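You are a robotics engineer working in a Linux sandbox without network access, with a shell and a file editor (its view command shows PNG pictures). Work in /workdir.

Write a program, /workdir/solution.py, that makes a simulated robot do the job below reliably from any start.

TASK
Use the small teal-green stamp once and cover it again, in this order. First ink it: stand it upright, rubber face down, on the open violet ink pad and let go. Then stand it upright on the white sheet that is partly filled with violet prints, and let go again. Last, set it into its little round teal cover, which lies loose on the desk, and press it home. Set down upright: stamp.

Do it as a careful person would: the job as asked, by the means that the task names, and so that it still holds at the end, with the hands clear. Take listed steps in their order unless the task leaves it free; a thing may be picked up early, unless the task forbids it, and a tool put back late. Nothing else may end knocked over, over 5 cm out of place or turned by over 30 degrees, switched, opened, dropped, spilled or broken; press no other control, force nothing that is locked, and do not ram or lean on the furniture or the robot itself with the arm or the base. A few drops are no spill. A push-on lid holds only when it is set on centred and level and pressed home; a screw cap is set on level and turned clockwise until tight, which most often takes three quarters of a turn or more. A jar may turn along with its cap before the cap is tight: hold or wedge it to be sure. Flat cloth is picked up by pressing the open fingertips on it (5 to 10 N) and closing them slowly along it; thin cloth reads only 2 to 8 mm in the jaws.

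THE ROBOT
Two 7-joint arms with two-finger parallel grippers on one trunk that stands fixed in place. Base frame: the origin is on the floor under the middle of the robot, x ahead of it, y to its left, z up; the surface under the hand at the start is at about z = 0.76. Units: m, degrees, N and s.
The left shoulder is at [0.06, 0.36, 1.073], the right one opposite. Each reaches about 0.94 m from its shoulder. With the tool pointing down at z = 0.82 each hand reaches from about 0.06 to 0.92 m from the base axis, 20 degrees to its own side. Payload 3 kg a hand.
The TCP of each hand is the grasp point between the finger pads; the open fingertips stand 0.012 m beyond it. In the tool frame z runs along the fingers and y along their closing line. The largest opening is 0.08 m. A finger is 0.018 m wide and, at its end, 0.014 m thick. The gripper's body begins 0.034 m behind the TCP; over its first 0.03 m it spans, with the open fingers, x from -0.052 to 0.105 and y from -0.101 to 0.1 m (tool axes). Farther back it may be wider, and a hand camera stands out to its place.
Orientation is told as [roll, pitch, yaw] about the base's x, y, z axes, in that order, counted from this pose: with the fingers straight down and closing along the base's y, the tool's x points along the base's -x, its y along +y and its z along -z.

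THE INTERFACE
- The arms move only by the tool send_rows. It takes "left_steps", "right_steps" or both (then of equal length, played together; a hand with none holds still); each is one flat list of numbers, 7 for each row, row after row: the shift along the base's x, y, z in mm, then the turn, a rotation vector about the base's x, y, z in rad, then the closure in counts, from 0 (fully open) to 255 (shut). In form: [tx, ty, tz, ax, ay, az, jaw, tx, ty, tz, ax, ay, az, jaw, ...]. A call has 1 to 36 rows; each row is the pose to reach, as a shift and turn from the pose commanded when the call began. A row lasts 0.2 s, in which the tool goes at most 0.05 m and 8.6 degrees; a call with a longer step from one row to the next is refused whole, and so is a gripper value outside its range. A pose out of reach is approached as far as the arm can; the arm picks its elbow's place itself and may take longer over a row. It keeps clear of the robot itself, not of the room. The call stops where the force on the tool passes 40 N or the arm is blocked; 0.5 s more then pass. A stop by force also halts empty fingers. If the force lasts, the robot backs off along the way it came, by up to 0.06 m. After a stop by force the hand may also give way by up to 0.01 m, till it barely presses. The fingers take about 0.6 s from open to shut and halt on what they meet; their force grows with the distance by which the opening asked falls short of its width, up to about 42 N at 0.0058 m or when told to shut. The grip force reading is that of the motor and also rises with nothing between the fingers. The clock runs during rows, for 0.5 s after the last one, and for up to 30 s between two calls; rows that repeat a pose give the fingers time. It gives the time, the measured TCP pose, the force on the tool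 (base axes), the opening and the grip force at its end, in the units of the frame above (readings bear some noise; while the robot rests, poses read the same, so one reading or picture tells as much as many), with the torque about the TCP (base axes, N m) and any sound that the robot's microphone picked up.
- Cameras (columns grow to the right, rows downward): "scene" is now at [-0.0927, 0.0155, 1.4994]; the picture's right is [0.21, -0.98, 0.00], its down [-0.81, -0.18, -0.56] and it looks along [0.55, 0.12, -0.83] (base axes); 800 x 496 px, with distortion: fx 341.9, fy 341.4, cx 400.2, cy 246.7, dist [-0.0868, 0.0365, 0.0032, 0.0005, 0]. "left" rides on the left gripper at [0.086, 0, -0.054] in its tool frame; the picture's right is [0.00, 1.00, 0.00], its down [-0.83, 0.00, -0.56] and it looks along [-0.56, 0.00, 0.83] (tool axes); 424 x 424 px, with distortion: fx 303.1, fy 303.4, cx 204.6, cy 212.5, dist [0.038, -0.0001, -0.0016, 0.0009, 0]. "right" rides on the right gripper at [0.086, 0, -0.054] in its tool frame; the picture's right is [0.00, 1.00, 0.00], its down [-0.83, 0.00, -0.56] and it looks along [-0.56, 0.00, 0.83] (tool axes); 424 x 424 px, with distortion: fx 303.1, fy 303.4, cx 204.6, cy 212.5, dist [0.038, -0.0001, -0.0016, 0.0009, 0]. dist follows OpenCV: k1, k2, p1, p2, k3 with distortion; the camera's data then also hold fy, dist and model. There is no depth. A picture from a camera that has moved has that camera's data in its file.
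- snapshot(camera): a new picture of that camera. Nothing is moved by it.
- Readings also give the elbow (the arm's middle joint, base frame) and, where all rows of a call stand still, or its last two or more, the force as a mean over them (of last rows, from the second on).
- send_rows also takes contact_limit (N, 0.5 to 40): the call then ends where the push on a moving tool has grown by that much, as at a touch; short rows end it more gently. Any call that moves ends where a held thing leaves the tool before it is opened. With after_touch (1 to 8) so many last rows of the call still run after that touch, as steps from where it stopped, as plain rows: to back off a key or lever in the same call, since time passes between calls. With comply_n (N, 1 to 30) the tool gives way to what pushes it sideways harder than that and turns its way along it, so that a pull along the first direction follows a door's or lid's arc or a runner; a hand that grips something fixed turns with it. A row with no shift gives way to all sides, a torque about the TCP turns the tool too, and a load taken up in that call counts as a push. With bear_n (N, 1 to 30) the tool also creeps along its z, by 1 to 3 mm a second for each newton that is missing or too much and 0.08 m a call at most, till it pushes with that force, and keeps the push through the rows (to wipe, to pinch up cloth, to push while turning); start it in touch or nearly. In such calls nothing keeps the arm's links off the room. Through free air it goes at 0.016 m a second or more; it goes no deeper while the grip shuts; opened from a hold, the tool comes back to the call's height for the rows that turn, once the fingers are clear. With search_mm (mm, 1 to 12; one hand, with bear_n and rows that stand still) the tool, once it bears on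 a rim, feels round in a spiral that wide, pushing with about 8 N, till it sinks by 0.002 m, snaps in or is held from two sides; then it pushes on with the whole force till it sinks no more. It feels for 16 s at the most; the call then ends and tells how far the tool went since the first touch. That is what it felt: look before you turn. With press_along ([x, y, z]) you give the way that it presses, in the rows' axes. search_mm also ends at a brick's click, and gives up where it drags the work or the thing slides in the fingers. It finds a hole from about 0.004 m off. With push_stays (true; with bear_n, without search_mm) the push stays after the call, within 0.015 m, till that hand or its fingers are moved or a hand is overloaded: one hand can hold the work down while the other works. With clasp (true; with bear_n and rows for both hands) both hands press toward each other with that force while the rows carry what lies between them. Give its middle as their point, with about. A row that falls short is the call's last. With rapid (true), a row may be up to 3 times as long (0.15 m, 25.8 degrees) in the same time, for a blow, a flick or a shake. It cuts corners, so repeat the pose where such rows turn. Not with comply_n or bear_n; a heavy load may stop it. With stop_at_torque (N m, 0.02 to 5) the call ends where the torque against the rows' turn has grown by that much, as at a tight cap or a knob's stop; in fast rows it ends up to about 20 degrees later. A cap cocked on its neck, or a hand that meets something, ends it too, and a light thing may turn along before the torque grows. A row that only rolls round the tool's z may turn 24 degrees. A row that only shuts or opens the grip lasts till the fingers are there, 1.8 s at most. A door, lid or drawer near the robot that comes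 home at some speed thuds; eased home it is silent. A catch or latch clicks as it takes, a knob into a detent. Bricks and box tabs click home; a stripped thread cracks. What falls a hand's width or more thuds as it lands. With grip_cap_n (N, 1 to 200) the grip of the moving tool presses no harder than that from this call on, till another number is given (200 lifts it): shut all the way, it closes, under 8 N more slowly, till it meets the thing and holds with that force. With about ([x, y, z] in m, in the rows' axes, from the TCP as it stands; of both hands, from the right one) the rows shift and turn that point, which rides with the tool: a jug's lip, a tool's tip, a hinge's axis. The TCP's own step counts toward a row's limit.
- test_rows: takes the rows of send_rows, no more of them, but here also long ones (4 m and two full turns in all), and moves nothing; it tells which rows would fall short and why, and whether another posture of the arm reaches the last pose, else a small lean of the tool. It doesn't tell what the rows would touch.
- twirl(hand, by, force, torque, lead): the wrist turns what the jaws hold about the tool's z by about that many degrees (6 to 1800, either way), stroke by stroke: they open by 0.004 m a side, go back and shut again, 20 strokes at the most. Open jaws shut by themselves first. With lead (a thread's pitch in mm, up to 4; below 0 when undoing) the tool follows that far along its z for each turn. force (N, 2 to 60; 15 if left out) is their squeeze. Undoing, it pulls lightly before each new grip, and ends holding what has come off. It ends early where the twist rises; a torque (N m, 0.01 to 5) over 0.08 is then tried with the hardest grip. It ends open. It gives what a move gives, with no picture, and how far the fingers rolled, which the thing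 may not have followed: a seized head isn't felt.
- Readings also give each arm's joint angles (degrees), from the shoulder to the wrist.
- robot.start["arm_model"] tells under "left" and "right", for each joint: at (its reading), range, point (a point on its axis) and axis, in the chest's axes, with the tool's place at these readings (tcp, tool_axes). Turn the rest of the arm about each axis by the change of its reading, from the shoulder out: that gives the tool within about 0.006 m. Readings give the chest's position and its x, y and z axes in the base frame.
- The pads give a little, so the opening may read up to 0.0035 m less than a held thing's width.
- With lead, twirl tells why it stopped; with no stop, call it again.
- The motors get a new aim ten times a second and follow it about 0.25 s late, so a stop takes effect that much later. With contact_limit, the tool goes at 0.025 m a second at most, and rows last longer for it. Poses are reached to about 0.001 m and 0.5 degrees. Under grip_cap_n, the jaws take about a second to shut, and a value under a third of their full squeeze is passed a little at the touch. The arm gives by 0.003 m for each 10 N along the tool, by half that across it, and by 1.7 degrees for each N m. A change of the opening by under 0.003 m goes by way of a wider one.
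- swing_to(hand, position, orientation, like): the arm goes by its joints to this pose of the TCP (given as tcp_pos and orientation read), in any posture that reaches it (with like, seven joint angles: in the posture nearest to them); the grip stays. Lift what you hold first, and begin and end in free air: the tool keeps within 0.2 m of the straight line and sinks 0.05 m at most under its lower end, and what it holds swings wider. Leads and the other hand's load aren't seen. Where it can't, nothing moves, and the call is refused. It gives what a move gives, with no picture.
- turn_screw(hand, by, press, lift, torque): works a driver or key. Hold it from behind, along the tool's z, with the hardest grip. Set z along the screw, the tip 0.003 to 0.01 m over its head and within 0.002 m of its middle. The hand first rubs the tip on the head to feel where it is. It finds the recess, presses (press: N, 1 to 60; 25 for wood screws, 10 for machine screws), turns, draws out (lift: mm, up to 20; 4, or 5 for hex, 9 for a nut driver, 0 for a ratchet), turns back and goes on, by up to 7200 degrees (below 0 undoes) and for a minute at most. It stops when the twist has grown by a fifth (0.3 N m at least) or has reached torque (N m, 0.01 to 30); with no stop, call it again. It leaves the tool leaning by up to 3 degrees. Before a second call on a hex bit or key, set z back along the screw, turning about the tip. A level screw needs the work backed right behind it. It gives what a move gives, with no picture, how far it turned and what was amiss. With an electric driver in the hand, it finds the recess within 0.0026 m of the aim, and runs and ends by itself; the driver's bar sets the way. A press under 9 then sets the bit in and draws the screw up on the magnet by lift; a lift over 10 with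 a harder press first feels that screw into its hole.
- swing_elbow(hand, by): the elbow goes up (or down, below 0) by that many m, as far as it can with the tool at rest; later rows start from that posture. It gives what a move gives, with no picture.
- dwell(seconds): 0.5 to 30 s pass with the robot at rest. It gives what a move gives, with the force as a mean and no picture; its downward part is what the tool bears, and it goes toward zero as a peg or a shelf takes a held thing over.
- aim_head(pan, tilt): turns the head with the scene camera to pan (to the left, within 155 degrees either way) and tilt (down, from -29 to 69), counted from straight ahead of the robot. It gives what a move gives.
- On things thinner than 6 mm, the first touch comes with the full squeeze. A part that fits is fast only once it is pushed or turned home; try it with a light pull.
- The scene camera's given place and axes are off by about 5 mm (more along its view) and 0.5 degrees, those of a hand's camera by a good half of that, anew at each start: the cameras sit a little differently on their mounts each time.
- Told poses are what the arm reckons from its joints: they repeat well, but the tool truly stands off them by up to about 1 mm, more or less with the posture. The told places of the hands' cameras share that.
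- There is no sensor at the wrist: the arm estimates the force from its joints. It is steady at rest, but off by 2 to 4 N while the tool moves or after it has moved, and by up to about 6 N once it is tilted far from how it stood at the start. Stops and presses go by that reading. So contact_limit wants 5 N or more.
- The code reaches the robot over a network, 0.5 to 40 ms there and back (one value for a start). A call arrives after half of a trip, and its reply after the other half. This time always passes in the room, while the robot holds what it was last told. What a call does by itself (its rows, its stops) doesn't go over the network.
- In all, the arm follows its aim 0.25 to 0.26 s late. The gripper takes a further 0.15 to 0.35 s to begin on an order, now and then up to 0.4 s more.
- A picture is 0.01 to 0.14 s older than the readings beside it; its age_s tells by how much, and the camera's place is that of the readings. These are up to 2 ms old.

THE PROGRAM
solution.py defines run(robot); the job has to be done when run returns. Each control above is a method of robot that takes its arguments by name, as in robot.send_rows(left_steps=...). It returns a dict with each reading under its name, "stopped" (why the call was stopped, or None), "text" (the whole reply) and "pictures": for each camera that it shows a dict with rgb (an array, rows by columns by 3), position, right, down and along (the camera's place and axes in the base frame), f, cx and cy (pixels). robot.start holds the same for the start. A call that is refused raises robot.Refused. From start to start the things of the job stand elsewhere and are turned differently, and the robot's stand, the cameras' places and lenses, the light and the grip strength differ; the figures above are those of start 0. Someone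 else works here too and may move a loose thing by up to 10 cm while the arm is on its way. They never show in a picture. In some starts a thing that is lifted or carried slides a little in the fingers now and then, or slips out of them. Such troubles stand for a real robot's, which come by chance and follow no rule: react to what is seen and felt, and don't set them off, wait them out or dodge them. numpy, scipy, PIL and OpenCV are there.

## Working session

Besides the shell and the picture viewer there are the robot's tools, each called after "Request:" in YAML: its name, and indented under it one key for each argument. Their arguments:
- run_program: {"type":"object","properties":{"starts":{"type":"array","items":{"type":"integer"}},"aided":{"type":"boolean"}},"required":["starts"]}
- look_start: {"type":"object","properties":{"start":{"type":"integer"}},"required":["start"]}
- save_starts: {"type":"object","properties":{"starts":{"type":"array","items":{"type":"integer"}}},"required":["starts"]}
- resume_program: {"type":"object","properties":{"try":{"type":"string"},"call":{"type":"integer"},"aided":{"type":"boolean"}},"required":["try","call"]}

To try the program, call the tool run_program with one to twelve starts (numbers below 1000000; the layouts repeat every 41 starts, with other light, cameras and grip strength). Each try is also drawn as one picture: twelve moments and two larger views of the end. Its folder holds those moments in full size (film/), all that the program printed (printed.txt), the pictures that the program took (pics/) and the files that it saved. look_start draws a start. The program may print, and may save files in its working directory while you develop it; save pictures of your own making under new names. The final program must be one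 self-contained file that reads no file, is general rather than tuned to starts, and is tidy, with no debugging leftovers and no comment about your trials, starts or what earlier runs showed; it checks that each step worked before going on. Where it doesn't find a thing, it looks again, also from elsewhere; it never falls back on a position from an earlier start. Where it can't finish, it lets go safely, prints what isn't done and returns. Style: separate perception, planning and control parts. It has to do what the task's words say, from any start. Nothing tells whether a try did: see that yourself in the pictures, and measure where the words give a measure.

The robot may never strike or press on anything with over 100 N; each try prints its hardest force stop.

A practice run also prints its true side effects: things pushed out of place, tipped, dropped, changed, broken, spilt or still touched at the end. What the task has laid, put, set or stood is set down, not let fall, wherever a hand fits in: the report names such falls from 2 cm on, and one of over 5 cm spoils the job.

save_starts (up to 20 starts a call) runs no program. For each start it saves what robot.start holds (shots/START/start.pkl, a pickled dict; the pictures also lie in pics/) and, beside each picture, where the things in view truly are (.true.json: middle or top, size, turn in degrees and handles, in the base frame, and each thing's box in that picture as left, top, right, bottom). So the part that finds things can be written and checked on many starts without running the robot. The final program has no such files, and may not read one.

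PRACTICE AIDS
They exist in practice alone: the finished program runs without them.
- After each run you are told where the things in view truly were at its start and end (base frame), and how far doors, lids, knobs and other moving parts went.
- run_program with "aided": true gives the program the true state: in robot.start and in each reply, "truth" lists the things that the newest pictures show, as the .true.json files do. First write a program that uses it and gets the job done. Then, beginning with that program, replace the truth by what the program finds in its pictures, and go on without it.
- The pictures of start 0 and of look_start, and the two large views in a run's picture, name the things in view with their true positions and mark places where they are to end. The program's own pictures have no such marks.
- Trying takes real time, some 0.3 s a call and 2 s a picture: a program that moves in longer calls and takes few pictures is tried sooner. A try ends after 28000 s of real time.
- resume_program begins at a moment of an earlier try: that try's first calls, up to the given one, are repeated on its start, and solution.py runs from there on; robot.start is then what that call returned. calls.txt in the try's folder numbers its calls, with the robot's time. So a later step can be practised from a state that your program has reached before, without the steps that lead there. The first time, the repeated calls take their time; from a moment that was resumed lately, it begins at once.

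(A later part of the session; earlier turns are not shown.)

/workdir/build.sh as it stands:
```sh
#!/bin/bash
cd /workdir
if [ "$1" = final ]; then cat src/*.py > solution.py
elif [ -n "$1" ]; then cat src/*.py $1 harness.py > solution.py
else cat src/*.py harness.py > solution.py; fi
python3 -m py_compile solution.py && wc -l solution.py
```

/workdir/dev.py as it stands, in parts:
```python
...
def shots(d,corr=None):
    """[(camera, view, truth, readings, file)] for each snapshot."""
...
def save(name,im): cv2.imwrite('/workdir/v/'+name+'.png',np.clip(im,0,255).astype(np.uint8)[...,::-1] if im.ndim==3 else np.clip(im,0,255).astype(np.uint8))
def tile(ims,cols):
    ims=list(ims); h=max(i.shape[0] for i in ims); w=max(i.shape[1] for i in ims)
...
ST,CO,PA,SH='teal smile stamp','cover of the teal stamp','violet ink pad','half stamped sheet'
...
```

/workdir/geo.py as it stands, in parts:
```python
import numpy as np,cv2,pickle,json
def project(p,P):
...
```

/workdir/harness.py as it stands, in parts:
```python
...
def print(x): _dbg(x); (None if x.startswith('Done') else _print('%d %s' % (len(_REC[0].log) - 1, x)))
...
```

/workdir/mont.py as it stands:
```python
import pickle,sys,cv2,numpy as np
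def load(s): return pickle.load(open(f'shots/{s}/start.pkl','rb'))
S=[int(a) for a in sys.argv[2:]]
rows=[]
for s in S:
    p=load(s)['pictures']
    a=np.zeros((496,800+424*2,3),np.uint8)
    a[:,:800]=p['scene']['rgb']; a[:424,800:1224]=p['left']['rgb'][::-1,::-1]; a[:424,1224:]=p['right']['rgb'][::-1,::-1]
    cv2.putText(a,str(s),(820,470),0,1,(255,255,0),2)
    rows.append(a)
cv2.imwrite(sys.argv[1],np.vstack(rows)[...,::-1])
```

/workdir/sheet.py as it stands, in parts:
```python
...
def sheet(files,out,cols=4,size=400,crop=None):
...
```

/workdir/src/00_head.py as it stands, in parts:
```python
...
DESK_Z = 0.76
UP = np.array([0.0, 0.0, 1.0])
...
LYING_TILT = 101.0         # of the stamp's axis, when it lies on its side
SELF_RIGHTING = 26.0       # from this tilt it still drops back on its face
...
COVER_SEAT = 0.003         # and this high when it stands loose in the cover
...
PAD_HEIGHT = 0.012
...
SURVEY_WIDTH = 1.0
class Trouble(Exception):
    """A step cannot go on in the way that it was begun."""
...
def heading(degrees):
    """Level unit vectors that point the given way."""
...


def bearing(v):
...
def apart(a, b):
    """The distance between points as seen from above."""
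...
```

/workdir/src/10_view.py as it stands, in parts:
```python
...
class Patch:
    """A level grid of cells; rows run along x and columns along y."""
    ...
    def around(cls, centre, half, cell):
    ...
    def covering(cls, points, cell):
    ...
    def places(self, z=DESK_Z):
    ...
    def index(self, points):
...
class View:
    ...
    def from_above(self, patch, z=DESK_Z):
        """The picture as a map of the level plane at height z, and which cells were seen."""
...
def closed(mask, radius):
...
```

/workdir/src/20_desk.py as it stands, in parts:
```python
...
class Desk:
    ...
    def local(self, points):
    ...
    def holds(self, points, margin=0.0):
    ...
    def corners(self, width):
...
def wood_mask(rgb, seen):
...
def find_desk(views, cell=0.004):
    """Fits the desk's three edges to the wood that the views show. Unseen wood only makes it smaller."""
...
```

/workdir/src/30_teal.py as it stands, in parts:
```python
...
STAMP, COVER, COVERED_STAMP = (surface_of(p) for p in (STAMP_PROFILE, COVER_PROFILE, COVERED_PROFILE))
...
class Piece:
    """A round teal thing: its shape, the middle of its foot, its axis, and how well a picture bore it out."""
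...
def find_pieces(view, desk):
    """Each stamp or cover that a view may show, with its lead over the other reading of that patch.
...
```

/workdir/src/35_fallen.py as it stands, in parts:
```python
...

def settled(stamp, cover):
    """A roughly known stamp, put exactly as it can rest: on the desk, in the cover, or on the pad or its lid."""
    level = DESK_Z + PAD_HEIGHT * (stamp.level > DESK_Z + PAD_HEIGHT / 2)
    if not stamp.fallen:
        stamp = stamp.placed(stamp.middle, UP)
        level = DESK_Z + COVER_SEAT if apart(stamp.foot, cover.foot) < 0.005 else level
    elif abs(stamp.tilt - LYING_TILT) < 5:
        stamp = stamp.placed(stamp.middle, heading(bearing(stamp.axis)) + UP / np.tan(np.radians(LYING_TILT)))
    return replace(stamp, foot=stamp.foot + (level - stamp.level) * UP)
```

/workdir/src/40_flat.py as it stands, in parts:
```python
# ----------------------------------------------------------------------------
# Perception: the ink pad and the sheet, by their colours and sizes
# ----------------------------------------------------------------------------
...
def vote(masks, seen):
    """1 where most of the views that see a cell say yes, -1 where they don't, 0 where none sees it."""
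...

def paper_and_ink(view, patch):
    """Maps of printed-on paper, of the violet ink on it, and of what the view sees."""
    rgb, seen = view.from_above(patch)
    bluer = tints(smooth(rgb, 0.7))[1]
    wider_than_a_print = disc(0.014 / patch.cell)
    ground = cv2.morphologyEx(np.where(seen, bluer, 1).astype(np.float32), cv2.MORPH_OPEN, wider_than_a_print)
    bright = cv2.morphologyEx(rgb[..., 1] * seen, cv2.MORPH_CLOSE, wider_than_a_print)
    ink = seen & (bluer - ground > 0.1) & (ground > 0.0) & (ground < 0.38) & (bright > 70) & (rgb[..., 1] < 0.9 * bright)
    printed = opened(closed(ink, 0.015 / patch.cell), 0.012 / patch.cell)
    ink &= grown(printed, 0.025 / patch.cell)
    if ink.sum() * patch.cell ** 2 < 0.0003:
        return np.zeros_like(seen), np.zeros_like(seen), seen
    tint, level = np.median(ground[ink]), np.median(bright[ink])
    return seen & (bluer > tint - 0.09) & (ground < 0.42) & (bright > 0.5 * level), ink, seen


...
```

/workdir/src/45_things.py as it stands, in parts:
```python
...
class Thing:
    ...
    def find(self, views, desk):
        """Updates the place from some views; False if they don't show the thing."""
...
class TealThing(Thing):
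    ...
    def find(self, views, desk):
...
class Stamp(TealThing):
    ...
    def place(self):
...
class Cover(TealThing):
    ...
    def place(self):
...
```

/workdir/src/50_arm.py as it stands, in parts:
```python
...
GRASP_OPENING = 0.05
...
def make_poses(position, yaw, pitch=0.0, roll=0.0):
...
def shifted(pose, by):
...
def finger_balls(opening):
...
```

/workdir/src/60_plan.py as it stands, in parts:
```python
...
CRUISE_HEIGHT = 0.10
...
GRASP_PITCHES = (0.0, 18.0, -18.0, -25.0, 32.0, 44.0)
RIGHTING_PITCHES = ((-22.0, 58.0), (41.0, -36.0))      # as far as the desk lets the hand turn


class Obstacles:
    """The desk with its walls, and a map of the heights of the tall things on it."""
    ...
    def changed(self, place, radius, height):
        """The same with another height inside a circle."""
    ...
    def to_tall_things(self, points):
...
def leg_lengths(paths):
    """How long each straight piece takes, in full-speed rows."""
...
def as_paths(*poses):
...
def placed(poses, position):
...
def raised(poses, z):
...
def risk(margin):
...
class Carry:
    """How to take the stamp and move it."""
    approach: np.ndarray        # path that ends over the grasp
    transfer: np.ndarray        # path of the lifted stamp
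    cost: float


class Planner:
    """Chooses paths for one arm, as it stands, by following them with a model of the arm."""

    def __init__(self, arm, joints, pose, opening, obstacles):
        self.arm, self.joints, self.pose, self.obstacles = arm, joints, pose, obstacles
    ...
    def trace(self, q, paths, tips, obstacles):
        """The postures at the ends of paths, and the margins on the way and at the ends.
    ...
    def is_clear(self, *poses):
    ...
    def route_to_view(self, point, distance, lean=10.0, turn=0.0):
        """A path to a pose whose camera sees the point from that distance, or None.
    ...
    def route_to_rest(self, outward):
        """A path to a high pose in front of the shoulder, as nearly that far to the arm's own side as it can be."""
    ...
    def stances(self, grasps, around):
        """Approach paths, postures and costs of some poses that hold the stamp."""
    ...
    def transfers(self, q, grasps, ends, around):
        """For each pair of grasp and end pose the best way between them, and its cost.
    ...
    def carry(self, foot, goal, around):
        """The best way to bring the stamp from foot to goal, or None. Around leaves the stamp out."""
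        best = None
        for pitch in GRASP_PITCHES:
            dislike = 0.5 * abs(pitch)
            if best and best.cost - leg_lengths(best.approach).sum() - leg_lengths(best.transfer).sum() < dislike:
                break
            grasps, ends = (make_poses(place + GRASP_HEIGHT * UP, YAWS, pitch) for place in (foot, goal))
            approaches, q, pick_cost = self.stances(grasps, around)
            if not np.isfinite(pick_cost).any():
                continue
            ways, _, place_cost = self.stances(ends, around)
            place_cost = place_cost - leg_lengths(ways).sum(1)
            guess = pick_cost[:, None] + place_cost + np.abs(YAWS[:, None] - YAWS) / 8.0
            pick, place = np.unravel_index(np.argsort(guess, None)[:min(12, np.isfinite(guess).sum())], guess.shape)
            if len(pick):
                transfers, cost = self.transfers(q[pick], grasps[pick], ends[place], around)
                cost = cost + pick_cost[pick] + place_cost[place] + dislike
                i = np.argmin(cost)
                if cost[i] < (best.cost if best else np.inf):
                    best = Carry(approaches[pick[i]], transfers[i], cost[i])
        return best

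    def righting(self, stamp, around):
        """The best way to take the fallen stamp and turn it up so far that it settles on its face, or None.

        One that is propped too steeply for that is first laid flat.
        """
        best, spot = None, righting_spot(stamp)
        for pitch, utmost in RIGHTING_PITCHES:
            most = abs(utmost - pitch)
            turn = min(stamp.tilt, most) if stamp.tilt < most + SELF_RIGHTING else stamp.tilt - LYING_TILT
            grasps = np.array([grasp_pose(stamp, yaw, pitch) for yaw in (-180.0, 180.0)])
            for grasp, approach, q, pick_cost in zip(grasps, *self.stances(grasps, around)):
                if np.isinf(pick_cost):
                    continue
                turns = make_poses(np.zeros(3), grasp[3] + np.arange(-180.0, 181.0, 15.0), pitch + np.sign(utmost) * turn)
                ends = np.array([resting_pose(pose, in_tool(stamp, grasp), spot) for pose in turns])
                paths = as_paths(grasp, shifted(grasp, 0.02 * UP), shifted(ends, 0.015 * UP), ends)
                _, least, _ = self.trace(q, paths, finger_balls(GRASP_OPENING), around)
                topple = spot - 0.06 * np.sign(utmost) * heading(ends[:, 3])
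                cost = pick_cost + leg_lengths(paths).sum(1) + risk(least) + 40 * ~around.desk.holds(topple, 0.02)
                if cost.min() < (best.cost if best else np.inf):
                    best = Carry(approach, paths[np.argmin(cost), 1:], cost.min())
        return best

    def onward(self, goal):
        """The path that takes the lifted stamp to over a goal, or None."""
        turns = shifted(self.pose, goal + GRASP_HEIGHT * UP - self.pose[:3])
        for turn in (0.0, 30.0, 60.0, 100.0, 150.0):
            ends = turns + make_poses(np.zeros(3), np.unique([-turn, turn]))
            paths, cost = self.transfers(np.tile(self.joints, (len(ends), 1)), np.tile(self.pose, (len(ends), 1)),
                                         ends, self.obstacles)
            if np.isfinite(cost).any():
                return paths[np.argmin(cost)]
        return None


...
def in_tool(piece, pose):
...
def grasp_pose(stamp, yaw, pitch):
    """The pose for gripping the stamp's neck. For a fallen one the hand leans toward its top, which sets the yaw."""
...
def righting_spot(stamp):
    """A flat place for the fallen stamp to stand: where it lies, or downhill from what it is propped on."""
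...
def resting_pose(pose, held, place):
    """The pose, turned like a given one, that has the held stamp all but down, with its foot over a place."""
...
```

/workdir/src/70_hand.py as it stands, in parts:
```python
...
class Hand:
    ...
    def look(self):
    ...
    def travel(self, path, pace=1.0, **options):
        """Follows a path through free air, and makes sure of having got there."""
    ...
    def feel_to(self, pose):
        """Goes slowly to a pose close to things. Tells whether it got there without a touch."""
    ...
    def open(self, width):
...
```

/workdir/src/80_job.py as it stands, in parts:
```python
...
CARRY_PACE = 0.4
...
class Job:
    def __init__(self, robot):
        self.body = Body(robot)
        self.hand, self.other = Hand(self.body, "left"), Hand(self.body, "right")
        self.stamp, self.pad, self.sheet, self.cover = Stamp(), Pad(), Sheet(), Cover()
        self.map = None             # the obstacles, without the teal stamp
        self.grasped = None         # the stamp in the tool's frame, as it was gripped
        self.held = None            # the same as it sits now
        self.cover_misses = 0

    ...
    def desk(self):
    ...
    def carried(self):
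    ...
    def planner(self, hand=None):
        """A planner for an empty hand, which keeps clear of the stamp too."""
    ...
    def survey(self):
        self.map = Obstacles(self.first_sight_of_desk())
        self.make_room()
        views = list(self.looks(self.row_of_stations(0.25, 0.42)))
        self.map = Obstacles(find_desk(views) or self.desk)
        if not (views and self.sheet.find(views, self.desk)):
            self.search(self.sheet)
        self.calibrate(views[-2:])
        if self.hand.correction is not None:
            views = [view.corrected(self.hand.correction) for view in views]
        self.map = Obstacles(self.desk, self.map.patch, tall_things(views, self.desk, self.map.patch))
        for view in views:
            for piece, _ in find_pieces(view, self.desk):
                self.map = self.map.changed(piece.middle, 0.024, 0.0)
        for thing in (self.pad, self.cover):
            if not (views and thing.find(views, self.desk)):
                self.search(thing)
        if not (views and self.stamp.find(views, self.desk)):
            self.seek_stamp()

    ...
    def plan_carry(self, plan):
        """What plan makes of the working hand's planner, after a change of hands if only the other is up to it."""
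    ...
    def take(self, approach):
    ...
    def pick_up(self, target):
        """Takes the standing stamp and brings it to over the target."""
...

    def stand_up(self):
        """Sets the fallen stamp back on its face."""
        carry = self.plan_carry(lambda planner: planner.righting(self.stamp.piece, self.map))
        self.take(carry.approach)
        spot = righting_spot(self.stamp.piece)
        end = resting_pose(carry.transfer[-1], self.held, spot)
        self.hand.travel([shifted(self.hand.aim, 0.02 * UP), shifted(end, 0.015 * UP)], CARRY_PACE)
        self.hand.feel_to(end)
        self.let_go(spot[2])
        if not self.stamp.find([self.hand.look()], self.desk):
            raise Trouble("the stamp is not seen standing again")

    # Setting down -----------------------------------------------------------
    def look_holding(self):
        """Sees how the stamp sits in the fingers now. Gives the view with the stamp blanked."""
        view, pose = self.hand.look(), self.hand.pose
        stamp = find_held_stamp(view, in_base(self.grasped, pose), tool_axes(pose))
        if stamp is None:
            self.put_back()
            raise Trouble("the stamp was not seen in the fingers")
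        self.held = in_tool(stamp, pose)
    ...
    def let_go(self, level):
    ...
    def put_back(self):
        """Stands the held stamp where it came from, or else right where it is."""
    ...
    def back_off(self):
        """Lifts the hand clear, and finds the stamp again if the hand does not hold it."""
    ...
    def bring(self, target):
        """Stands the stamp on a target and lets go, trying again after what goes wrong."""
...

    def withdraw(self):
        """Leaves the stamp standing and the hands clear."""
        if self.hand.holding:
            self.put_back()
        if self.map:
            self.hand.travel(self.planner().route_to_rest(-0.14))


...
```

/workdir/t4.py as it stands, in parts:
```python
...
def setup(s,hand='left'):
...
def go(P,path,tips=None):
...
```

```bash
cd /workdir && cat dev.py; echo ------; cat t21.py; echo ------; cat t22.py; echo -----; cat t4.py; ls
```

```text
import glob,pickle,json,numpy as np,cv2
src=''.join(open(f).read() for f in sorted(glob.glob('/workdir/src/*.py')))
exec(compile(src,'sol','exec'))
from geo import load,truth
def true_desk(T):
    c=np.array(T['half stamped sheet']['own_corners']); turn=bearing(c[3]-c[0])-7.0
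    m=c.mean(0); a=m@heading(turn); l=m@heading(turn+90)
    return turn,a-0.623+0.44,a-0.623+1.0,l+0.591
np.set_printoptions(precision=3,suppress=True,linewidth=200)
import os
def runlog(d):
    log=pickle.load(open(d+'/log.pkl','rb'))
    fs=sorted(glob.glob(d+'/pics/*.png'),key=lambda f:int(os.path.basename(f).split('_')[0]))
    rest=[f for f in fs if not os.path.basename(f).startswith('000_')]
    for c,p in log[0][2]['pictures'].items(): p['rgb']=cv2.imread(f'{d}/pics/000_{c}.png')[...,::-1].copy()
    for n,k,r in log[1:]:
        for c,p in r['pictures'].items():
            f=rest.pop(0); assert c in f,(f,c); p['rgb']=cv2.imread(f)[...,::-1].copy(); p['file']=f
    return log
class Fake:
    class Refused(Exception): pass
    def __init__(s,start): s.start=start
def things(r):
    t=r.get('truth') or []
    return {x['name']:x for x in (t['things'] if isinstance(t,dict) else t)}
def shots(d,corr=None):
    """[(camera, view, truth, readings, file)] for each snapshot."""
    log=runlog(d); body=Body(Fake(log[0][2])); H={n:Hand(body,n) for n in ('left','right')}; T=things(log[0][2]); out=[]
    for n,c in (corr or {}).items(): H[n].correction=c
    for n,k,r in log[1:]:
        T={**T,**things(r)}
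        if n=='snapshot':
            c=k['camera']; v=View.of(r['pictures'][c])
            out.append((c,H[c].dress(v) if c in H else v,T,body.readings,r['pictures'][c]['file']))
        elif 'left_tcp_pos' in r: body.readings=r
    return out
def save(name,im): cv2.imwrite('/workdir/v/'+name+'.png',np.clip(im,0,255).astype(np.uint8)[...,::-1] if im.ndim==3 else np.clip(im,0,255).astype(np.uint8))
def tile(ims,cols):
    ims=list(ims); h=max(i.shape[0] for i in ims); w=max(i.shape[1] for i in ims)
    ims=[np.pad(i,((0,h-i.shape[0]),(0,w-i.shape[1]),(0,0))) for i in ims]
    while len(ims)%cols: ims.append(np.zeros_like(ims[0]))
    return np.vstack([np.hstack(ims[i:i+cols]) for i in range(0,len(ims),cols)])
ST,CO,PA,SH='teal smile stamp','cover of the teal stamp','violet ink pad','half stamped sheet'
def calibrated(d):
    S=[s for s in shots(d) if s[0]=='left']; c=np.array(S[5][2][SH]['centre'])
    x=calibrate([s[1] for s in S[3:9]],c)
    return shots(d,{'left':x})
def draw(view,pieces,size=240,half=None):
    p=pieces[0]; c=view.project(p.middle); half=half or int(0.034*303/np.linalg.norm(p.middle-view.position)); k=size/(2*half)
    M=np.array([[-k,0,size/2+k*c[0]],[0,-k,size/2+k*c[1]]])
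    im=view.rgb*1.4; im[~view.clear]*=[1,.6,.6]
    im=cv2.warpAffine(im,M,(size,size),flags=cv2.INTER_CUBIC)
    for p,col in zip(pieces,[(255,255,0),(255,0,255),(255,255,255)]):
        pts,n=outline(view,p)
        for u in view.project(p.foot+pts@p.frame)@M[:,:2].T+M[:,2]: cv2.circle(im,(int(round(u[0])),int(round(u[1]))),0,col,-1)
    return im
def label(im,t):
    for i,l in enumerate(t.split('\n')): cv2.putText(im,l,(2,11+12*i),0,.38,(255,255,255))
    return im
------
from t4 import *
rng=np.random.default_rng(int(sys.argv[1])); res=[]
for s in map(int,sys.argv[2:]):
    d,T,desk,ob,arm,q,pose=setup(s); _,_,_,_,rarm,rq,rpose=setup(s,'right')
    foot=lambda n:np.array([*T[n]['centre'][:2],.76])
    P=Planner(arm,q,pose,0.05,ob); go(P,P.route_to_view(desk.place(desk.near+0.25,desk.wall-0.5),0.42)); q0,p0=P.joints,P.pose
    R=Planner(rarm,rq,rpose,0.05,ob); go(R,R.route_to_rest(0.14))
    pts=[foot(ST),foot(PA),foot(SH)-0.075*heading(desk.turn+15),foot(CO)]; out=''
    for k in range(6):
        i=k%3; m=pts[i]+rng.random()*(pts[i+1]-pts[i])+0.035*heading(rng.random()*360)
        if not desk.holds(m,0.015) or ob.to_tall_things(m)<0.02: continue
        st=settled(Piece(STAMP,m,UP).placed(m+0.01*UP,heading(rng.random()*360)-0.19*UP),Piece(COVER,m+1,UP))
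        P.joints,P.pose=q0,p0; P.obstacles=ob; r=P.route_to_view(m,0.26,32,60)
        if r is not None: go(P,r)
        P.obstacles=R.obstacles=ob.changed(m,0.014,0.026)
        c=P.righting(st,ob); h='L'
        if c is None: c=R.righting(st,ob); h='R'
        out+=' | %s'%('NONE(%.2f w%.2f t%.2f)'%(apart(m,arm.shoulder),desk.wall-desk.local(m)[1],ob.to_tall_things(m)) if c is None else '%s%d c%d'%(h,c.transfer[0,4],c.cost)); res.append(h if c else 'N')
    print(s,out,flush=True)
print({k:res.count(k) for k in 'LRN'})
------
from t4 import *
def lying(m,b): return settled(Piece(STAMP,m,UP).placed(m+0.01*UP,heading(b)-0.19*UP),Piece(COVER,m+1,UP))
rng=np.random.default_rng(int(sys.argv[1])); res=[]
for s in map(int,sys.argv[2:]):
    d,T,desk,ob,arm,q,pose=setup(s)
    foot=lambda n:np.array([*T[n]['centre'][:2],.76])
    P=Planner(arm,q,pose,0.05,ob); go(P,P.route_to_view(desk.place(desk.near+0.25,desk.wall-0.5),0.42)); q0,p0=P.joints,P.pose
    pts=[foot(ST),foot(PA),foot(SH)-0.075*heading(desk.turn+15),foot(CO)]
    for k in range(6):
        i=k%3; m=pts[i]+rng.random()*(pts[i+1]-pts[i])+0.035*heading(rng.random()*360)
        if not desk.holds(m,0.015) or ob.to_tall_things(m)<0.02: continue
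        b=rng.random()*360; st=lying(m,b)
        P.joints,P.pose=q0,p0; P.obstacles=ob; r=P.route_to_view(m,0.26,32,60)
        if r is not None: go(P,r)
        P.obstacles=ob.changed(m,0.014,0.026)
        if P.righting(st,ob): continue
        ok=[p for p in (-22,41,-1,1,-18,18,32) if np.isfinite(P.stances(np.array([grasp_pose(st,y,p) for y in (-180,180)]),ob)[2]).any()]
        b0=bearing(m-arm.shoulder)
        print(s,'r%.2f w%.2f t%.2f'%(apart(m,arm.shoulder),desk.wall-desk.local(m)[1],ob.to_tall_things(m)),'dir %d'%((b-b0)%360),'grasps',ok,'inplace',''.join('x' if P.righting(lying(m,b0+a),ob) else '.' for a in range(0,360,45)),flush=True)
-----
from dev import *
import time,sys
def setup(s,hand='left'):
    d=load(s); T=truth(s)
    t,n,f,w=true_desk(T); desk=Desk(t,n,f,w)
    ob=Obstacles(desk)
    m=np.array(T['half stamped sheet']['centre'])
    for a,l in ((0.015,0.126),(0.048,0.132)): ob=ob.changed(m+a*heading(t)+l*heading(t+90),0.016,0.045)
    arm=Arm(d['arm_model'][hand],d['chest position'],d['chest axes'])
    o=d[hand+'_orientation']
    return d,T,desk,ob,arm,np.radians(d[hand+'_joint angles']),np.array([*d[hand+'_tcp_pos'],o[2],o[1],o[0]])
def go(P,path,tips=None):
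    q,least,_=P.trace(P.joints,path[None],P.fingers,P.obstacles)
    P.joints,P.pose=q[0],path[-1]; return least[0]
np.set_printoptions(precision=3,suppress=True,linewidth=200)
if __name__=='__main__':
  for s in map(int,sys.argv[1:]):
    d,T,desk,ob,arm,q,pose=setup(s)
    foot=lambda n:np.array([*T[n]['centre'][:2],T[n].get('foot_top_z',[.76,.76])[1 if 'pad' in n else 0]])
    st=foot('teal smile stamp')
    P=Planner(arm,q,pose,0.08,ob.changed(st,0.014,0.04)); t0=time.time(); out=''
    for k in range(5):
        r=P.route_to_view(desk.place(desk.near+0.25,desk.wall-0.18-0.11*k),0.42)
        out+=' none' if r is None else ' (%d %d %d)'%(r[-1,3],r[-1,4],1000*go(P,r))
    print(s,out,'%.1fs'%(time.time()-t0),end=' ')
    for n in ('violet ink pad','half stamped sheet','cover of the teal stamp'):
        t0=time.time(); P.obstacles=ob.changed(st,0.014,st[2]-.72)
        c=P.carry(st,foot(n),ob)
        if c is None: print('| NONE',end=' '); continue
        m=go(P,c.approach); P.obstacles=ob; P.fingers=finger_balls(0.02); m2=go(P,np.vstack([P.pose[None],c.transfer,shifted(c.transfer[-1],0.03*UP)[None]])); P.fingers=finger_balls(0.05)
        print('| p%d y%d>%d z%.2f m%d %d c%d %.1fs'%(c.transfer[0,4],c.transfer[0,3],c.transfer[-1,3],c.transfer[0,2],m*1000,m2*1000,c.cost,time.time()-t0),end=' ')
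        st=foot(n)
    print()
__pycache__
base.py
build.sh
crop.py
dev.py
e1.py
e2.py
e3.py
e4.py
geo.py
harness.py
kin.py
mont.py
moves.py
pics
runs
sheet.py
shots
show.py
slides.py
slides2.py
solution.py
src
src_bak1
start0
t1.py
t10.py
t11.py
t12.py
t13.py
t14.py
t15.py
t16.py
t17.py
t18.py
t19.py
t2.py
t20.py
t21.py
t22.py
t3.py
t4.py
t5.py
t6.py
t7.py
t8.py
t9.py
tab.py
v
```

```bash
cd /workdir && rm -rf src_bak2 && cp -r src src_bak2 && python3 - <<'EOF'
import re
p='src/60_plan.py'; s=open(p).read()
a=s.index('    def righting(self'); b=s.index('    def onward(self')
new='''    def turning(self, stamp, pitch, tip, swings, spot, around):
        """Ways to take the fallen stamp at a pitch, tip it up, swing it round and put it down on a spot."""
        grasps = np.array([grasp_pose(stamp, yaw, pitch) for yaw in (-180.0, 180.0)])
        for grasp, approach, q, pick_cost in zip(grasps, *self.stances(grasps, around)):
            if np.isinf(pick_cost):
                continue
            turns = make_poses(np.zeros(3), grasp[3] + swings, pitch - np.sign(pitch) * tip)
            ends = np.array([resting_pose(pose, in_tool(stamp, grasp), spot) for pose in turns])
            paths = as_paths(grasp, shifted(grasp, 0.02 * UP), shifted(ends, 0.02 * UP), ends)
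            _, least, _ = self.trace(q, paths, finger_balls(GRASP_OPENING), around)
            topple = spot + 0.06 * np.sign(pitch) * heading(ends[:, 3])
            cost = pick_cost + leg_lengths(paths).sum(1) + risk(least) + 40 * ~around.desk.holds(topple, 0.02)
            if np.isfinite(cost).any():
                yield Carry(approach, paths[np.argmin(cost), 1:], spot, cost.min())

    def righting(self, stamp, around):
        """The best way to turn the fallen stamp up so far that it settles on its face, or None."""
        ways = []
        for pitch, utmost in RIGHTING_PITCHES:
            tip = min(stamp.tilt, abs(utmost - pitch))
            if stamp.tilt - tip < SELF_RIGHTING:
                ways += self.turning(stamp, pitch, tip, np.arange(-180.0, 181.0, 15.0), righting_spot(stamp), around)
        return cheapest(ways)

    def relaying(self, stamp, clearings, around):
        """A way to lay the fallen stamp flat with its top toward the shoulder, where it can be righted; or None."""
        room = np.minimum(around.desk.room(clearings) / 2, around.to_tall_things(clearings))
        drawbacks = (apart(clearings, stamp.middle) + 3 * np.abs(apart(clearings, self.arm.shoulder) - EASY_REACH)
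                     - 5 * np.minimum(room, 0.12))
        for spot in (righting_spot(stamp), *clearings[np.argsort(drawbacks)[:12:3]]):
            inward = bearing(self.arm.shoulder - spot)
            laid = lying(stamp, spot, inward)
            if not self.righting(laid, around):
                continue
            swings = inward - bearing(stamp.axis) + np.array([-360.0, 0.0, 360.0])
            best = cheapest(way for pitch in RELAYING_PITCHES for way in self.turning(
                stamp, pitch, stamp.tilt - LYING_TILT, swings, np.append(laid.foot[:2], spot[2]), around))
            if best:
                return best
        return None

'''
s=s[:a]+new+s[b:]
s=s.replace('''    transfer: np.ndarray        # path of the lifted stamp
    cost: float
''','''    transfer: np.ndarray        # path of the lifted stamp
    goal: np.ndarray            # where its foot is to be
    cost: float


def cheapest(carries):
    return min(carries, key=lambda carry: carry.cost, default=None)
''')
s=s.replace("best = Carry(approaches[pick[i]], transfers[i], cost[i])","best = Carry(approaches[pick[i]], transfers[i], goal, cost[i])")
s=s.replace('''# as far as the desk lets the hand turn
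''','''# as far as the desk lets the hand turn
RELAYING_PITCHES = (1.0, -1.0, 18.0, -18.0, 32.0, 41.0)
EASY_REACH = 0.55
''')
open(p,'w').write(s)

p='src/35_fallen.py'; s=open(p).read()
a=s.index('def settled(')
s=s[:a]+'''def resting(stamp, level):
    return replace(stamp, foot=stamp.foot + (level - stamp.level) * UP)


def lying(stamp, place, direction):
    """The stamp on its side, with its middle over a place and its top that way."""
    return resting(stamp.placed(place, heading(direction) + UP / np.tan(np.radians(LYING_TILT))), place[2])


def settled(stamp, cover):
    """A roughly known stamp, put exactly as it can rest: on the desk, in the cover, or on the pad or its lid."""
    level = DESK_Z + PAD_HEIGHT * (stamp.level > DESK_Z + PAD_HEIGHT / 2)
    if not stamp.fallen:
        stamp = stamp.placed(stamp.middle, UP)
        level = DESK_Z + COVER_SEAT if apart(stamp.foot, cover.foot) < 0.005 else level
    elif abs(stamp.tilt - LYING_TILT) < 5:
        stamp = lying(stamp, stamp.middle, bearing(stamp.axis))
    return resting(stamp, level)
'''
open(p,'w').write(s)

p='src/40_flat.py'; s=open(p).read()
s=s.replace('''def paper_and_ink(''','''def find_clearings(views, patch):
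    """Places, a few centimetres apart, with bare wood all round."""
    maps, seen = zip(*(view.from_above(patch) for view in views))
    bare = vote([wood_mask(*both) for both in zip(maps, seen)], seen) > 0
    room = ndimage.distance_transform_edt(closed(bare, 1)) * patch.cell
    step = round(0.025 / patch.cell)
    return patch.places()[::step, ::step][room[::step, ::step] > 0.035]


def paper_and_ink(''')
s=s.replace("# Perception: the ink pad and the sheet, by their colours and sizes","# Perception: the ink pad, the sheet and bare desk, by their colours and sizes")
open(p,'w').write(s)
EOF
ls runs; cat geo.py | head -30; grep -n "def " mont.py tab.py | head
```

```text
004_start1
005_start1
006_start15
007_start1
008_start2
009_start2
010_start0
010_start17
010_start26
010_start3
011_start0
012_start22
012_start24
012_start31
013_start0
013_start1
013_start2
013_start4
014_start0
015_start0
016_start0
017_start0
018_start0
019_start11
019_start16
019_start17
019_start18
019_start2
019_start26
019_start27
019_start28
019_start4
019_start5
019_start7
019_start9
020_start4
021_start0
021_start3
022_start1
022_start10
022_start12
022_start2
022_start4
022_start5
022_start6
022_start7
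022_start8
022_start9
023_start1
023_start6
024_start12
024_start6
import numpy as np,cv2,pickle,json
def project(p,P):
    P=np.asarray(P,float); d=P-np.asarray(p['position'])
    z=d@np.asarray(p['along']); x=d@np.asarray(p['right'])/z; y=d@np.asarray(p['down'])/z
    k1,k2,p1,p2,k3=p['dist']; r2=x*x+y*y; rad=1+k1*r2+k2*r2*r2+k3*r2**3
    xd=x*rad+2*p1*x*y+p2*(r2+2*x*x); yd=y*rad+p1*(r2+2*y*y)+2*p2*x*y
    u=p['f']*xd+p['cx']; v=p['fy']*yd+p['cy']
    bad=(z<=0)|(r2>3)
    return np.where(bad,-1e4,u),np.where(bad,-1e4,v)
def ortho(p,x0,x1,y0,y1,res,z=0.76):
    xs=np.arange(x1,x0,-res); ys=np.arange(y1,y0,-res)
    X,Y=np.meshgrid(xs,ys,indexing='ij')
    u,v=project(p,np.stack([X,Y,np.full_like(X,z)],-1))
    return cv2.remap(p['rgb'],u.astype(np.float32),v.astype(np.float32),cv2.INTER_CUBIC)
def load(s): return pickle.load(open(f'shots/{s}/start.pkl','rb'))
def truth(s):
    T={}
    for c in ['scene','left','right']:
        for t in json.load(open(f'shots/{s}/pics/000_{c}.true.json'))['things']:
            T.setdefault(t['name'],t)
    return T
mont.py:2:def load(s): return pickle.load(open(f'shots/{s}/start.pkl','rb'))
tab.py:10:    def f(n):
```

```bash
cd /workdir && for d in runs/021* runs/022*; do ls $d | head -20; done; cat runs/022*/debug.txt 2>/dev/null | head -5
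```

```text
calls.txt
debug.txt
film
film.png
log.pkl
pics
printed.txt
solution.py
calls.txt
debug.txt
film
film.png
log.pkl
pics
printed.txt
solution.py
calls.txt
debug.txt
film
film.png
log.pkl
pics
printed.txt
solution.py
calls.txt
debug.txt
film
film.png
log.pkl
pics
printed.txt
solution.py
calls.txt
debug.txt
film
film.png
log.pkl
pics
printed.txt
solution.py
calls.txt
debug.txt
film
film.png
log.pkl
pics
printed.txt
solution.py
calls.txt
debug.txt
film
film.png
log.pkl
pics
printed.txt
solution.py
calls.txt
debug.txt
film
film.png
log.pkl
pics
printed.txt
solution.py
calls.txt
debug.txt
film
film.png
log.pkl
pics
printed.txt
solution.py
calls.txt
debug.txt
film
film.png
log.pkl
pics
printed.txt
solution.py
calls.txt
debug.txt
film
film.png
log.pkl
pics
printed.txt
solution.py
calls.txt
debug.txt
film
film.png
log.pkl
pics
printed.txt
solution.py
   13 find sheet True [ 602. -211.  760.]
   21 calibrate [-0.9  0.6 -4.2  2.3  1.9 -3.6]
   21 find pad True [598.   4. 772.]
   21 find cover True [684.3  93.7 762. ] sup 1.00 err [-0.7 -0.3 -0.1] true tilt 0
   21 find stamp True [629.3 168.5 760. ] tilt 0 sup 0.97 err [-0.7 -0.5 -0.4] true tilt 0
```

```bash
cd /workdir && cat > t23.py <<'EOF'
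from dev import *
import sys
ims=[]
for d in sys.argv[1:]:
    S=[s for s in shots('runs/'+d) if s[0]=='left'][:5]; views=[s[1] for s in S]
    desk=find_desk(views); patch=Patch.covering(desk.corners(SURVEY_WIDTH),0.004)
    c=find_clearings(views,patch)
    maps,seen=zip(*(v.from_above(patch) for v in views))
    im=(np.array(maps)*np.array(seen)[...,None]).sum(0)/np.maximum(np.sum(seen,0),1)[...,None]
    im=cv2.resize(im.astype(np.float32),None,fx=1.6,fy=1.6)
    for r,k in zip(*patch.index(c)): cv2.circle(im,(int(1.6*k),int(1.6*r)),2,(0,255,0),-1)
    ims.append(im[::-1,::-1].copy()); print(d,len(c))
save('a',tile(ims,3))
EOF
python3 t23.py 022_start1 022_start2 022_start4 022_start9 019_start11 019_start26
```

```text
022_start1 209
022_start2 217
022_start4 238
022_start9 151
019_start11 224
019_start26 170
```

View /workdir/v/a.png

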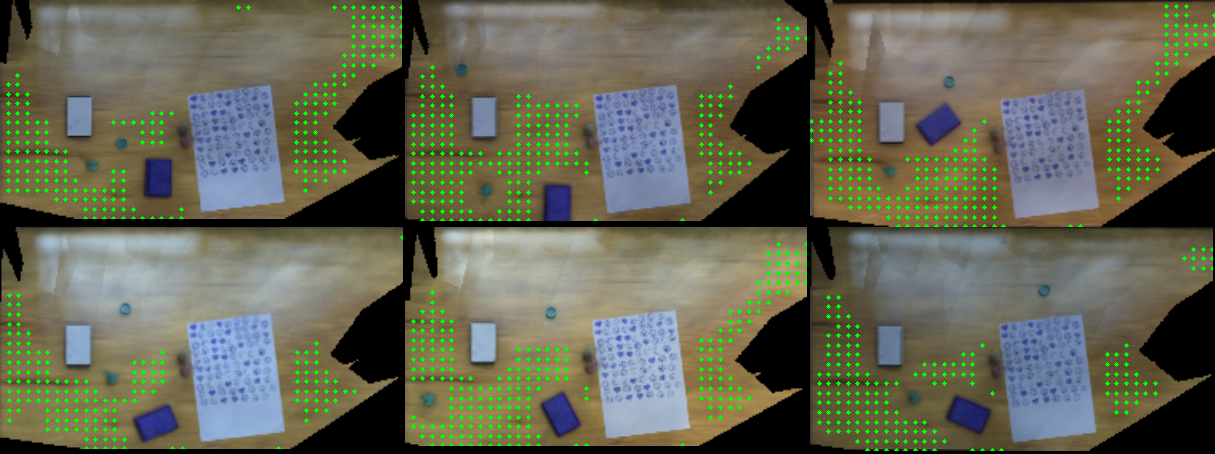

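```bash
cd /workdir && cat > t21.py <<'EOF'
from t4 import *
rng=np.random.default_rng(int(sys.argv[1])); res=[]
for s in map(int,sys.argv[2:]):
    d,T,desk,ob,arm,q,pose=setup(s); _,_,_,_,rarm,rq,rpose=setup(s,'right')
    foot=lambda n:np.array([*T[n]['centre'][:2],.76])
    G=ob.patch.places()[::6,::6].reshape(-1,3); G=G[desk.holds(G,0.06)&(desk.local(G)[0]<desk.near+0.3)&(desk.local(G)[1]>desk.wall-0.85)]
    for n,t in T.items():
        if n==ST or 'size' not in t or max(t['size'])>0.4: continue
        G=G[apart(G,np.array(t['centre']))>0.035+0.5*max(t['size'][:2])]
    P=Planner(arm,q,pose,0.05,ob); go(P,P.route_to_view(desk.place(desk.near+0.25,desk.wall-0.5),0.42)); q0,p0=P.joints,P.pose
    R=Planner(rarm,rq,rpose,0.05,ob); go(R,R.route_to_rest(0.14))
    pts=[foot(ST),foot(PA),foot(SH)-0.075*heading(desk.turn+15),foot(CO)]; out=''
    for k in range(6):
        i=k%3; m=pts[i]+rng.random()*(pts[i+1]-pts[i])+0.035*heading(rng.random()*360)
        if not desk.holds(m,0.015) or ob.to_tall_things(m)<0.02: continue
        st=lying(Piece(STAMP,m,UP),m,rng.random()*360)
        P.joints,P.pose=q0,p0; P.obstacles=ob; r=P.route_to_view(m,0.26,32,60)
        if r is not None: go(P,r)
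        P.obstacles=R.obstacles=ob.changed(m,0.014,0.026); t0=time.time()
        for h,f in (('L',lambda:P.righting(st,ob)),('l',lambda:P.relaying(st,G,ob)),('R',lambda:R.righting(st,ob)),('r',lambda:R.relaying(st,G,ob))):
            c=f()
            if c: break
        res.append(h if c else 'N')
        if h!='L': out+=' | %s'%('NONE(%.2f w%.2f t%.2f)'%(apart(m,arm.shoulder),desk.wall-desk.local(m)[1],ob.to_tall_things(m)) if c is None else '%s%d c%d d%.2f %.0fs'%(h,c.transfer[0,4],c.cost,apart(c.goal,m),time.time()-t0))
    if out: print(s,out,flush=True)
print({k:res.count(k) for k in 'LlRrN'})
EOF
export OMP_NUM_THREADS=1; (timeout 550 python3 t21.py 1 $(seq 0 2 40) > o1.txt 2>&1 &); timeout 550 python3 t21.py 2 $(seq 1 2 39) > o2.txt 2>&1; sleep 15; cat o1.txt o2.txt
```

```text
0  | l32 c143 d0.02 1s
4  | l1 c47 d0.02 0s | NONE(0.81 w0.42 t0.03) | l-1 c47 d0.02 1s | NONE(0.85 w0.37 t0.11)
10  | l1 c31 d0.02 0s | l1 c83 d0.19 1s
12  | l18 c31 d0.14 1s
14  | l-1 c149 d0.02 1s | NONE(0.85 w0.27 t0.23) | l-1 c55 d0.02 1s
16  | l-18 c65 d0.30 2s | r-1 c42 d0.19 2s
18  | l1 c38 d0.19 1s | r1 c49 d0.19 5s
24  | l-1 c67 d0.02 1s
26  | l1 c44 d0.02 1s | l1 c39 d0.02 2s | R-22 c113 d0.00 1s
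28  | NONE(0.72 w0.41 t0.04) | R-22 c108 d0.00 1s
30  | l1 c31 d0.02 0s
32  | l1 c49 d0.02 1s
34  | NONE(0.78 w0.45 t0.02) | l1 c35 d0.02 1s | NONE(0.76 w0.51 t0.04)
36  | NONE(0.52 w0.11 t0.37) | l1 c58 d0.02 1s
38  | l-1 c30 d0.02 1s
40  | l1 c68 d0.02 1s
{'L': 94, 'l': 19, 'R': 2, 'r': 2, 'N': 7}
1  | l-1 c36 d0.02 1s | NONE(0.74 w0.42 t0.03)
3  | l18 c63 d0.02 1s
5  | l-1 c32 d0.02 1s | NONE(0.80 w0.43 t0.03)
7  | NONE(0.72 w0.50 t0.03)
9  | l-1 c46 d0.02 1s | NONE(0.80 w0.42 t0.03) | l1 c31 d0.02 1s | NONE(0.86 w0.34 t0.14)
11  | NONE(0.82 w0.48 t0.03) | l1 c142 d0.19 4s | NONE(0.85 w0.36 t0.15)
13  | NONE(0.85 w0.36 t0.21)
15  | l1 c48 d0.02 1s
17  | l-1 c110 d0.02 1s
19  | l-1 c39 d0.02 1s | l1 c42 d0.22 1s
21  | l1 c31 d0.02 0s | l1 c47 d0.22 1s
25  | l18 c50 d0.12 2s | l18 c80 d0.02 1s | l-1 c107 d0.02 1s
29  | NONE(0.69 w0.45 t0.03)
31  | l1 c52 d0.02 0s | r1 c136 d0.02 2s
33  | NONE(0.70 w0.43 t0.04) | R41 c128 d0.00 1s | l-1 c38 d0.02 1s | l-1 c47 d0.18 2s | l1 c55 d0.02 1s
35  | R41 c128 d0.00 2s
37  | l1 c77 d0.02 0s | r-1 c83 d0.23 6s
{'L': 83, 'l': 20, 'R': 2, 'r': 2, 'N': 10}
```

```bash
cd /workdir && python3 - <<'EOF'
p='src/80_job.py'; s=open(p).read()
a=s.index('    def stand_up(self'); b=s.index('    # Setting down ---')
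s=s[:a]+'''    def stand_up(self):
        """Sets the fallen stamp back on its face, or else lays it so that the next attempt can."""
        carry = self.plan_carry(lambda planner: planner.righting(self.stamp.piece, self.map)
                                or planner.relaying(self.stamp.piece, self.clearings, self.map))
        self.take(carry.approach)
        end = resting_pose(carry.transfer[-1], self.held, carry.goal)
        self.hand.travel([shifted(self.hand.aim, 0.02 * UP), shifted(end, 0.02 * UP)], CARRY_PACE)
        self.hand.feel_to(end)
        laid_flat = self.carried.tilt > 2 * SELF_RIGHTING
        self.let_go(carry.goal[2])
        if laid_flat or not self.stamp.find([self.hand.look()], self.desk):
            raise Trouble("the stamp does not stand yet")

'''+s[b:]
s=s.replace('''        self.grasped = None         # the stamp in the tool's frame''','''        self.clearings = None       # places where there is room to lay it down
        self.grasped = None         # the stamp in the tool's frame''')
s=s.replace('''        for view in views:
            for piece, _ in find_pieces(view, self.desk):''','''        self.clearings = find_clearings(views, self.desk, self.map.patch)
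        for view in views:
            for piece, _ in find_pieces(view, self.desk):''')
a=s.index('    def withdraw(self')
s=s[:a]+'''    def empty_hand(self):
        if self.hand.holding:
            self.put_back()

    def withdraw(self):
        if self.map:
            self.hand.travel(raised(self.hand.aim, DESK_Z + CRUISE_HEIGHT), 0.4)
            self.hand.travel(self.planner().route_to_rest(-0.14))


def run(robot):
    job = Job(robot)
    steps = [("ink the stamp", job.pad), ("stamp the sheet", job.sheet), ("cover the stamp", job.cover)]
    try:
        job.survey()
        while steps:
            job.bring(steps[0][1])
            print(f"Done: {steps.pop(0)[0]}.")
    except Trouble as trouble:
        print(f"Gave up: {trouble}. Not done: {', '.join(step for step, _ in steps)}.")
    for ending in (job.empty_hand, job.withdraw):
        try:
            ending()
        except Trouble as trouble:
            print(f"While getting the hand clear: {trouble}.")
'''
open(p,'w').write(s)

p='src/40_flat.py'; s=open(p).read()
a=s.index('def find_clearings'); b=s.index('def paper_and_ink')
s=s[:a]+'''def find_clearings(views, desk, patch):
    """Places, a few centimetres apart, with bare wood all round."""
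    maps, seen = zip(*(view.from_above(patch) for view in views))
    bare = closed(vote([wood_mask(*both) for both in zip(maps, seen)], seen) > 0, 1)
    roomy = (ndimage.distance_transform_edt(bare) * patch.cell > 0.035) & desk.holds(patch.places(), 0.06)
    step = round(0.025 / patch.cell)
    return patch.places()[::step, ::step][roomy[::step, ::step]]


'''+s[b:]
open(p,'w').write(s)
p='src/60_plan.py'; s=open(p).read()
s=s.replace("dislike = 0.5 * abs(pitch)","dislike = abs(pitch)")
open(p,'w').write(s)
EOF
sed -n '/def survey/,/# Picking/p' src/80_job.py; cat e4.py
```

```text
    def survey(self):
        self.map = Obstacles(self.first_sight_of_desk())
        self.make_room()
        views = list(self.looks(self.row_of_stations(0.25, 0.42)))
        self.map = Obstacles(find_desk(views) or self.desk)
        if not (views and self.sheet.find(views, self.desk)):
            self.search(self.sheet)
        self.calibrate(views[-2:])
        if self.hand.correction is not None:
            views = [view.corrected(self.hand.correction) for view in views]
        self.map = Obstacles(self.desk, self.map.patch, tall_things(views, self.desk, self.map.patch))
        self.clearings = find_clearings(views, self.desk, self.map.patch)
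        for view in views:
            for piece, _ in find_pieces(view, self.desk):
                self.map = self.map.changed(piece.middle, 0.024, 0.0)
        for thing in (self.pad, self.cover):
            if not (views and thing.find(views, self.desk)):
                self.search(thing)
        if not (views and self.stamp.find(views, self.desk)):
            self.seek_stamp()

    # Picking up -------------------------------------------------------------


# drop experiment
class _Spot(Thing):
    name = 'spot'
    def __init__(s, p): s.place = np.array(p, float)
def _truth(n): return np.array(_REC[0].truth[n]['centre'])
def _drops(job):
    pad = _REC[0].truth['violet ink pad']; along = heading(pad['yaw'])
    lid = _truth('lid of the violet ink pad') * [1, 1, 0] + DESK_Z * UP
    c = job.cover.place
    return [('lid', lid), ('cover3', c + [0.003, 0, 0]), ('cover6', lambda: job.cover.place + [0, 0.006, 0]), ('cover10', lambda: job.cover.place + [-0.01, 0, 0]),
            ('padedge', job.pad.place + 0.047 * along), ('padedge2', job.pad.place + 0.036 * heading(pad['yaw'] + 90))]
def run(robot):
    job = Job(robot); job.survey()
    for name, place in _drops(job):
        place = place() if callable(place) else place
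        try:
            try: job.pick_up(_Spot(place))
            except Trouble as e: print('again'); job.back_off(); job.pick_up(_Spot(place))
            pass; job.hand.travel(placed(job.hand.aim, np.append(place[:2], job.hand.aim[2])), 0.3)
            job.hand.open(0.034)
            t = _REC[0].truth['teal smile stamp']; print('DROP %s -> %s tilt %s z %s' % (name, 1000 * (np.array(t['centre']) - place), t['tilt'], t['foot_top_z']))
        except Trouble as e: print('setup trouble %s' % e)
        for k in range(4):
            try:
                job.back_off()
                if job.stamp.piece.fallen: job.stand_up()
                break
            except Trouble as e: print('trouble %s' % e)
        else: return
```

```bash
cd /workdir && python3 - <<'EOF'
p='src/80_job.py'; s=open(p).read()
s=s.replace('''        self.map = Obstacles(find_desk(views) or self.desk)
        if not (views and self.sheet.find(views, self.desk)):''','''        if not views:
            raise Trouble("the arm has no way to look over the desk")
        self.map = Obstacles(find_desk(views) or self.desk)
        if not self.sheet.find(views, self.desk):''')
s=s.replace("if not (views and thing.find(views, self.desk)):","if not thing.find(views, self.desk):")
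s=s.replace("if not (views and self.stamp.find(views, self.desk)):","if not self.stamp.find(views, self.desk):")
open(p,'w').write(s)
EOF
cat > e5.py <<'EOF'


# relay experiment: lay the stamp down on purpose, then recover by way of relaying
def run(robot):
    job = Job(robot); job.survey(); rng = np.random.default_rng(int(1000 * job.pad.place[0]))
    true_righting = Planner.righting
    for round_ in range(3):
        for k in range(3):
            try:
                if k: job.back_off()
                if job.stamp.piece.fallen: break
                c = job.clearings[np.argsort(apart(job.clearings, job.stamp.place))[rng.integers(25)]]
                class S(Thing): place = c
                job.pick_up(S)
                h = job.hand
                for sign in rng.permutation([40, -25]):
                    end = resting_pose(h.aim * [1, 1, 1, 1, 0, 0] + [0, 0, 0, 0, sign, 0], job.held, c)
                    if h.planner(job.map).is_clear(shifted(end, 0.02 * UP), end): break
                h.travel([shifted(end, 0.02 * UP), shifted(end, 0.008 * UP)], 0.4)
                job.let_go(DESK_Z); job.back_off(); break
            except Trouble as e: print('setup trouble %s' % e)
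        print('round %d tilt %d' % (round_, job.stamp.piece.tilt))
        first = job.stamp.piece
        def righting(self, stamp, around):
            if stamp is first or (round_ == 1 and job.stamp.piece is first and apart(stamp.middle, first.middle) < 0.005): return None
            return true_righting(self, stamp, around)
        Planner.righting = righting
        for k in range(5):
            try:
                if k: job.back_off()
                if job.stamp.piece.fallen: job.stand_up()
                break
            except Trouble as e: print('trouble %s' % e)
        else: return
        Planner.righting = true_righting
EOF
./build.sh e5.py
```

```text
1923 solution.py
```

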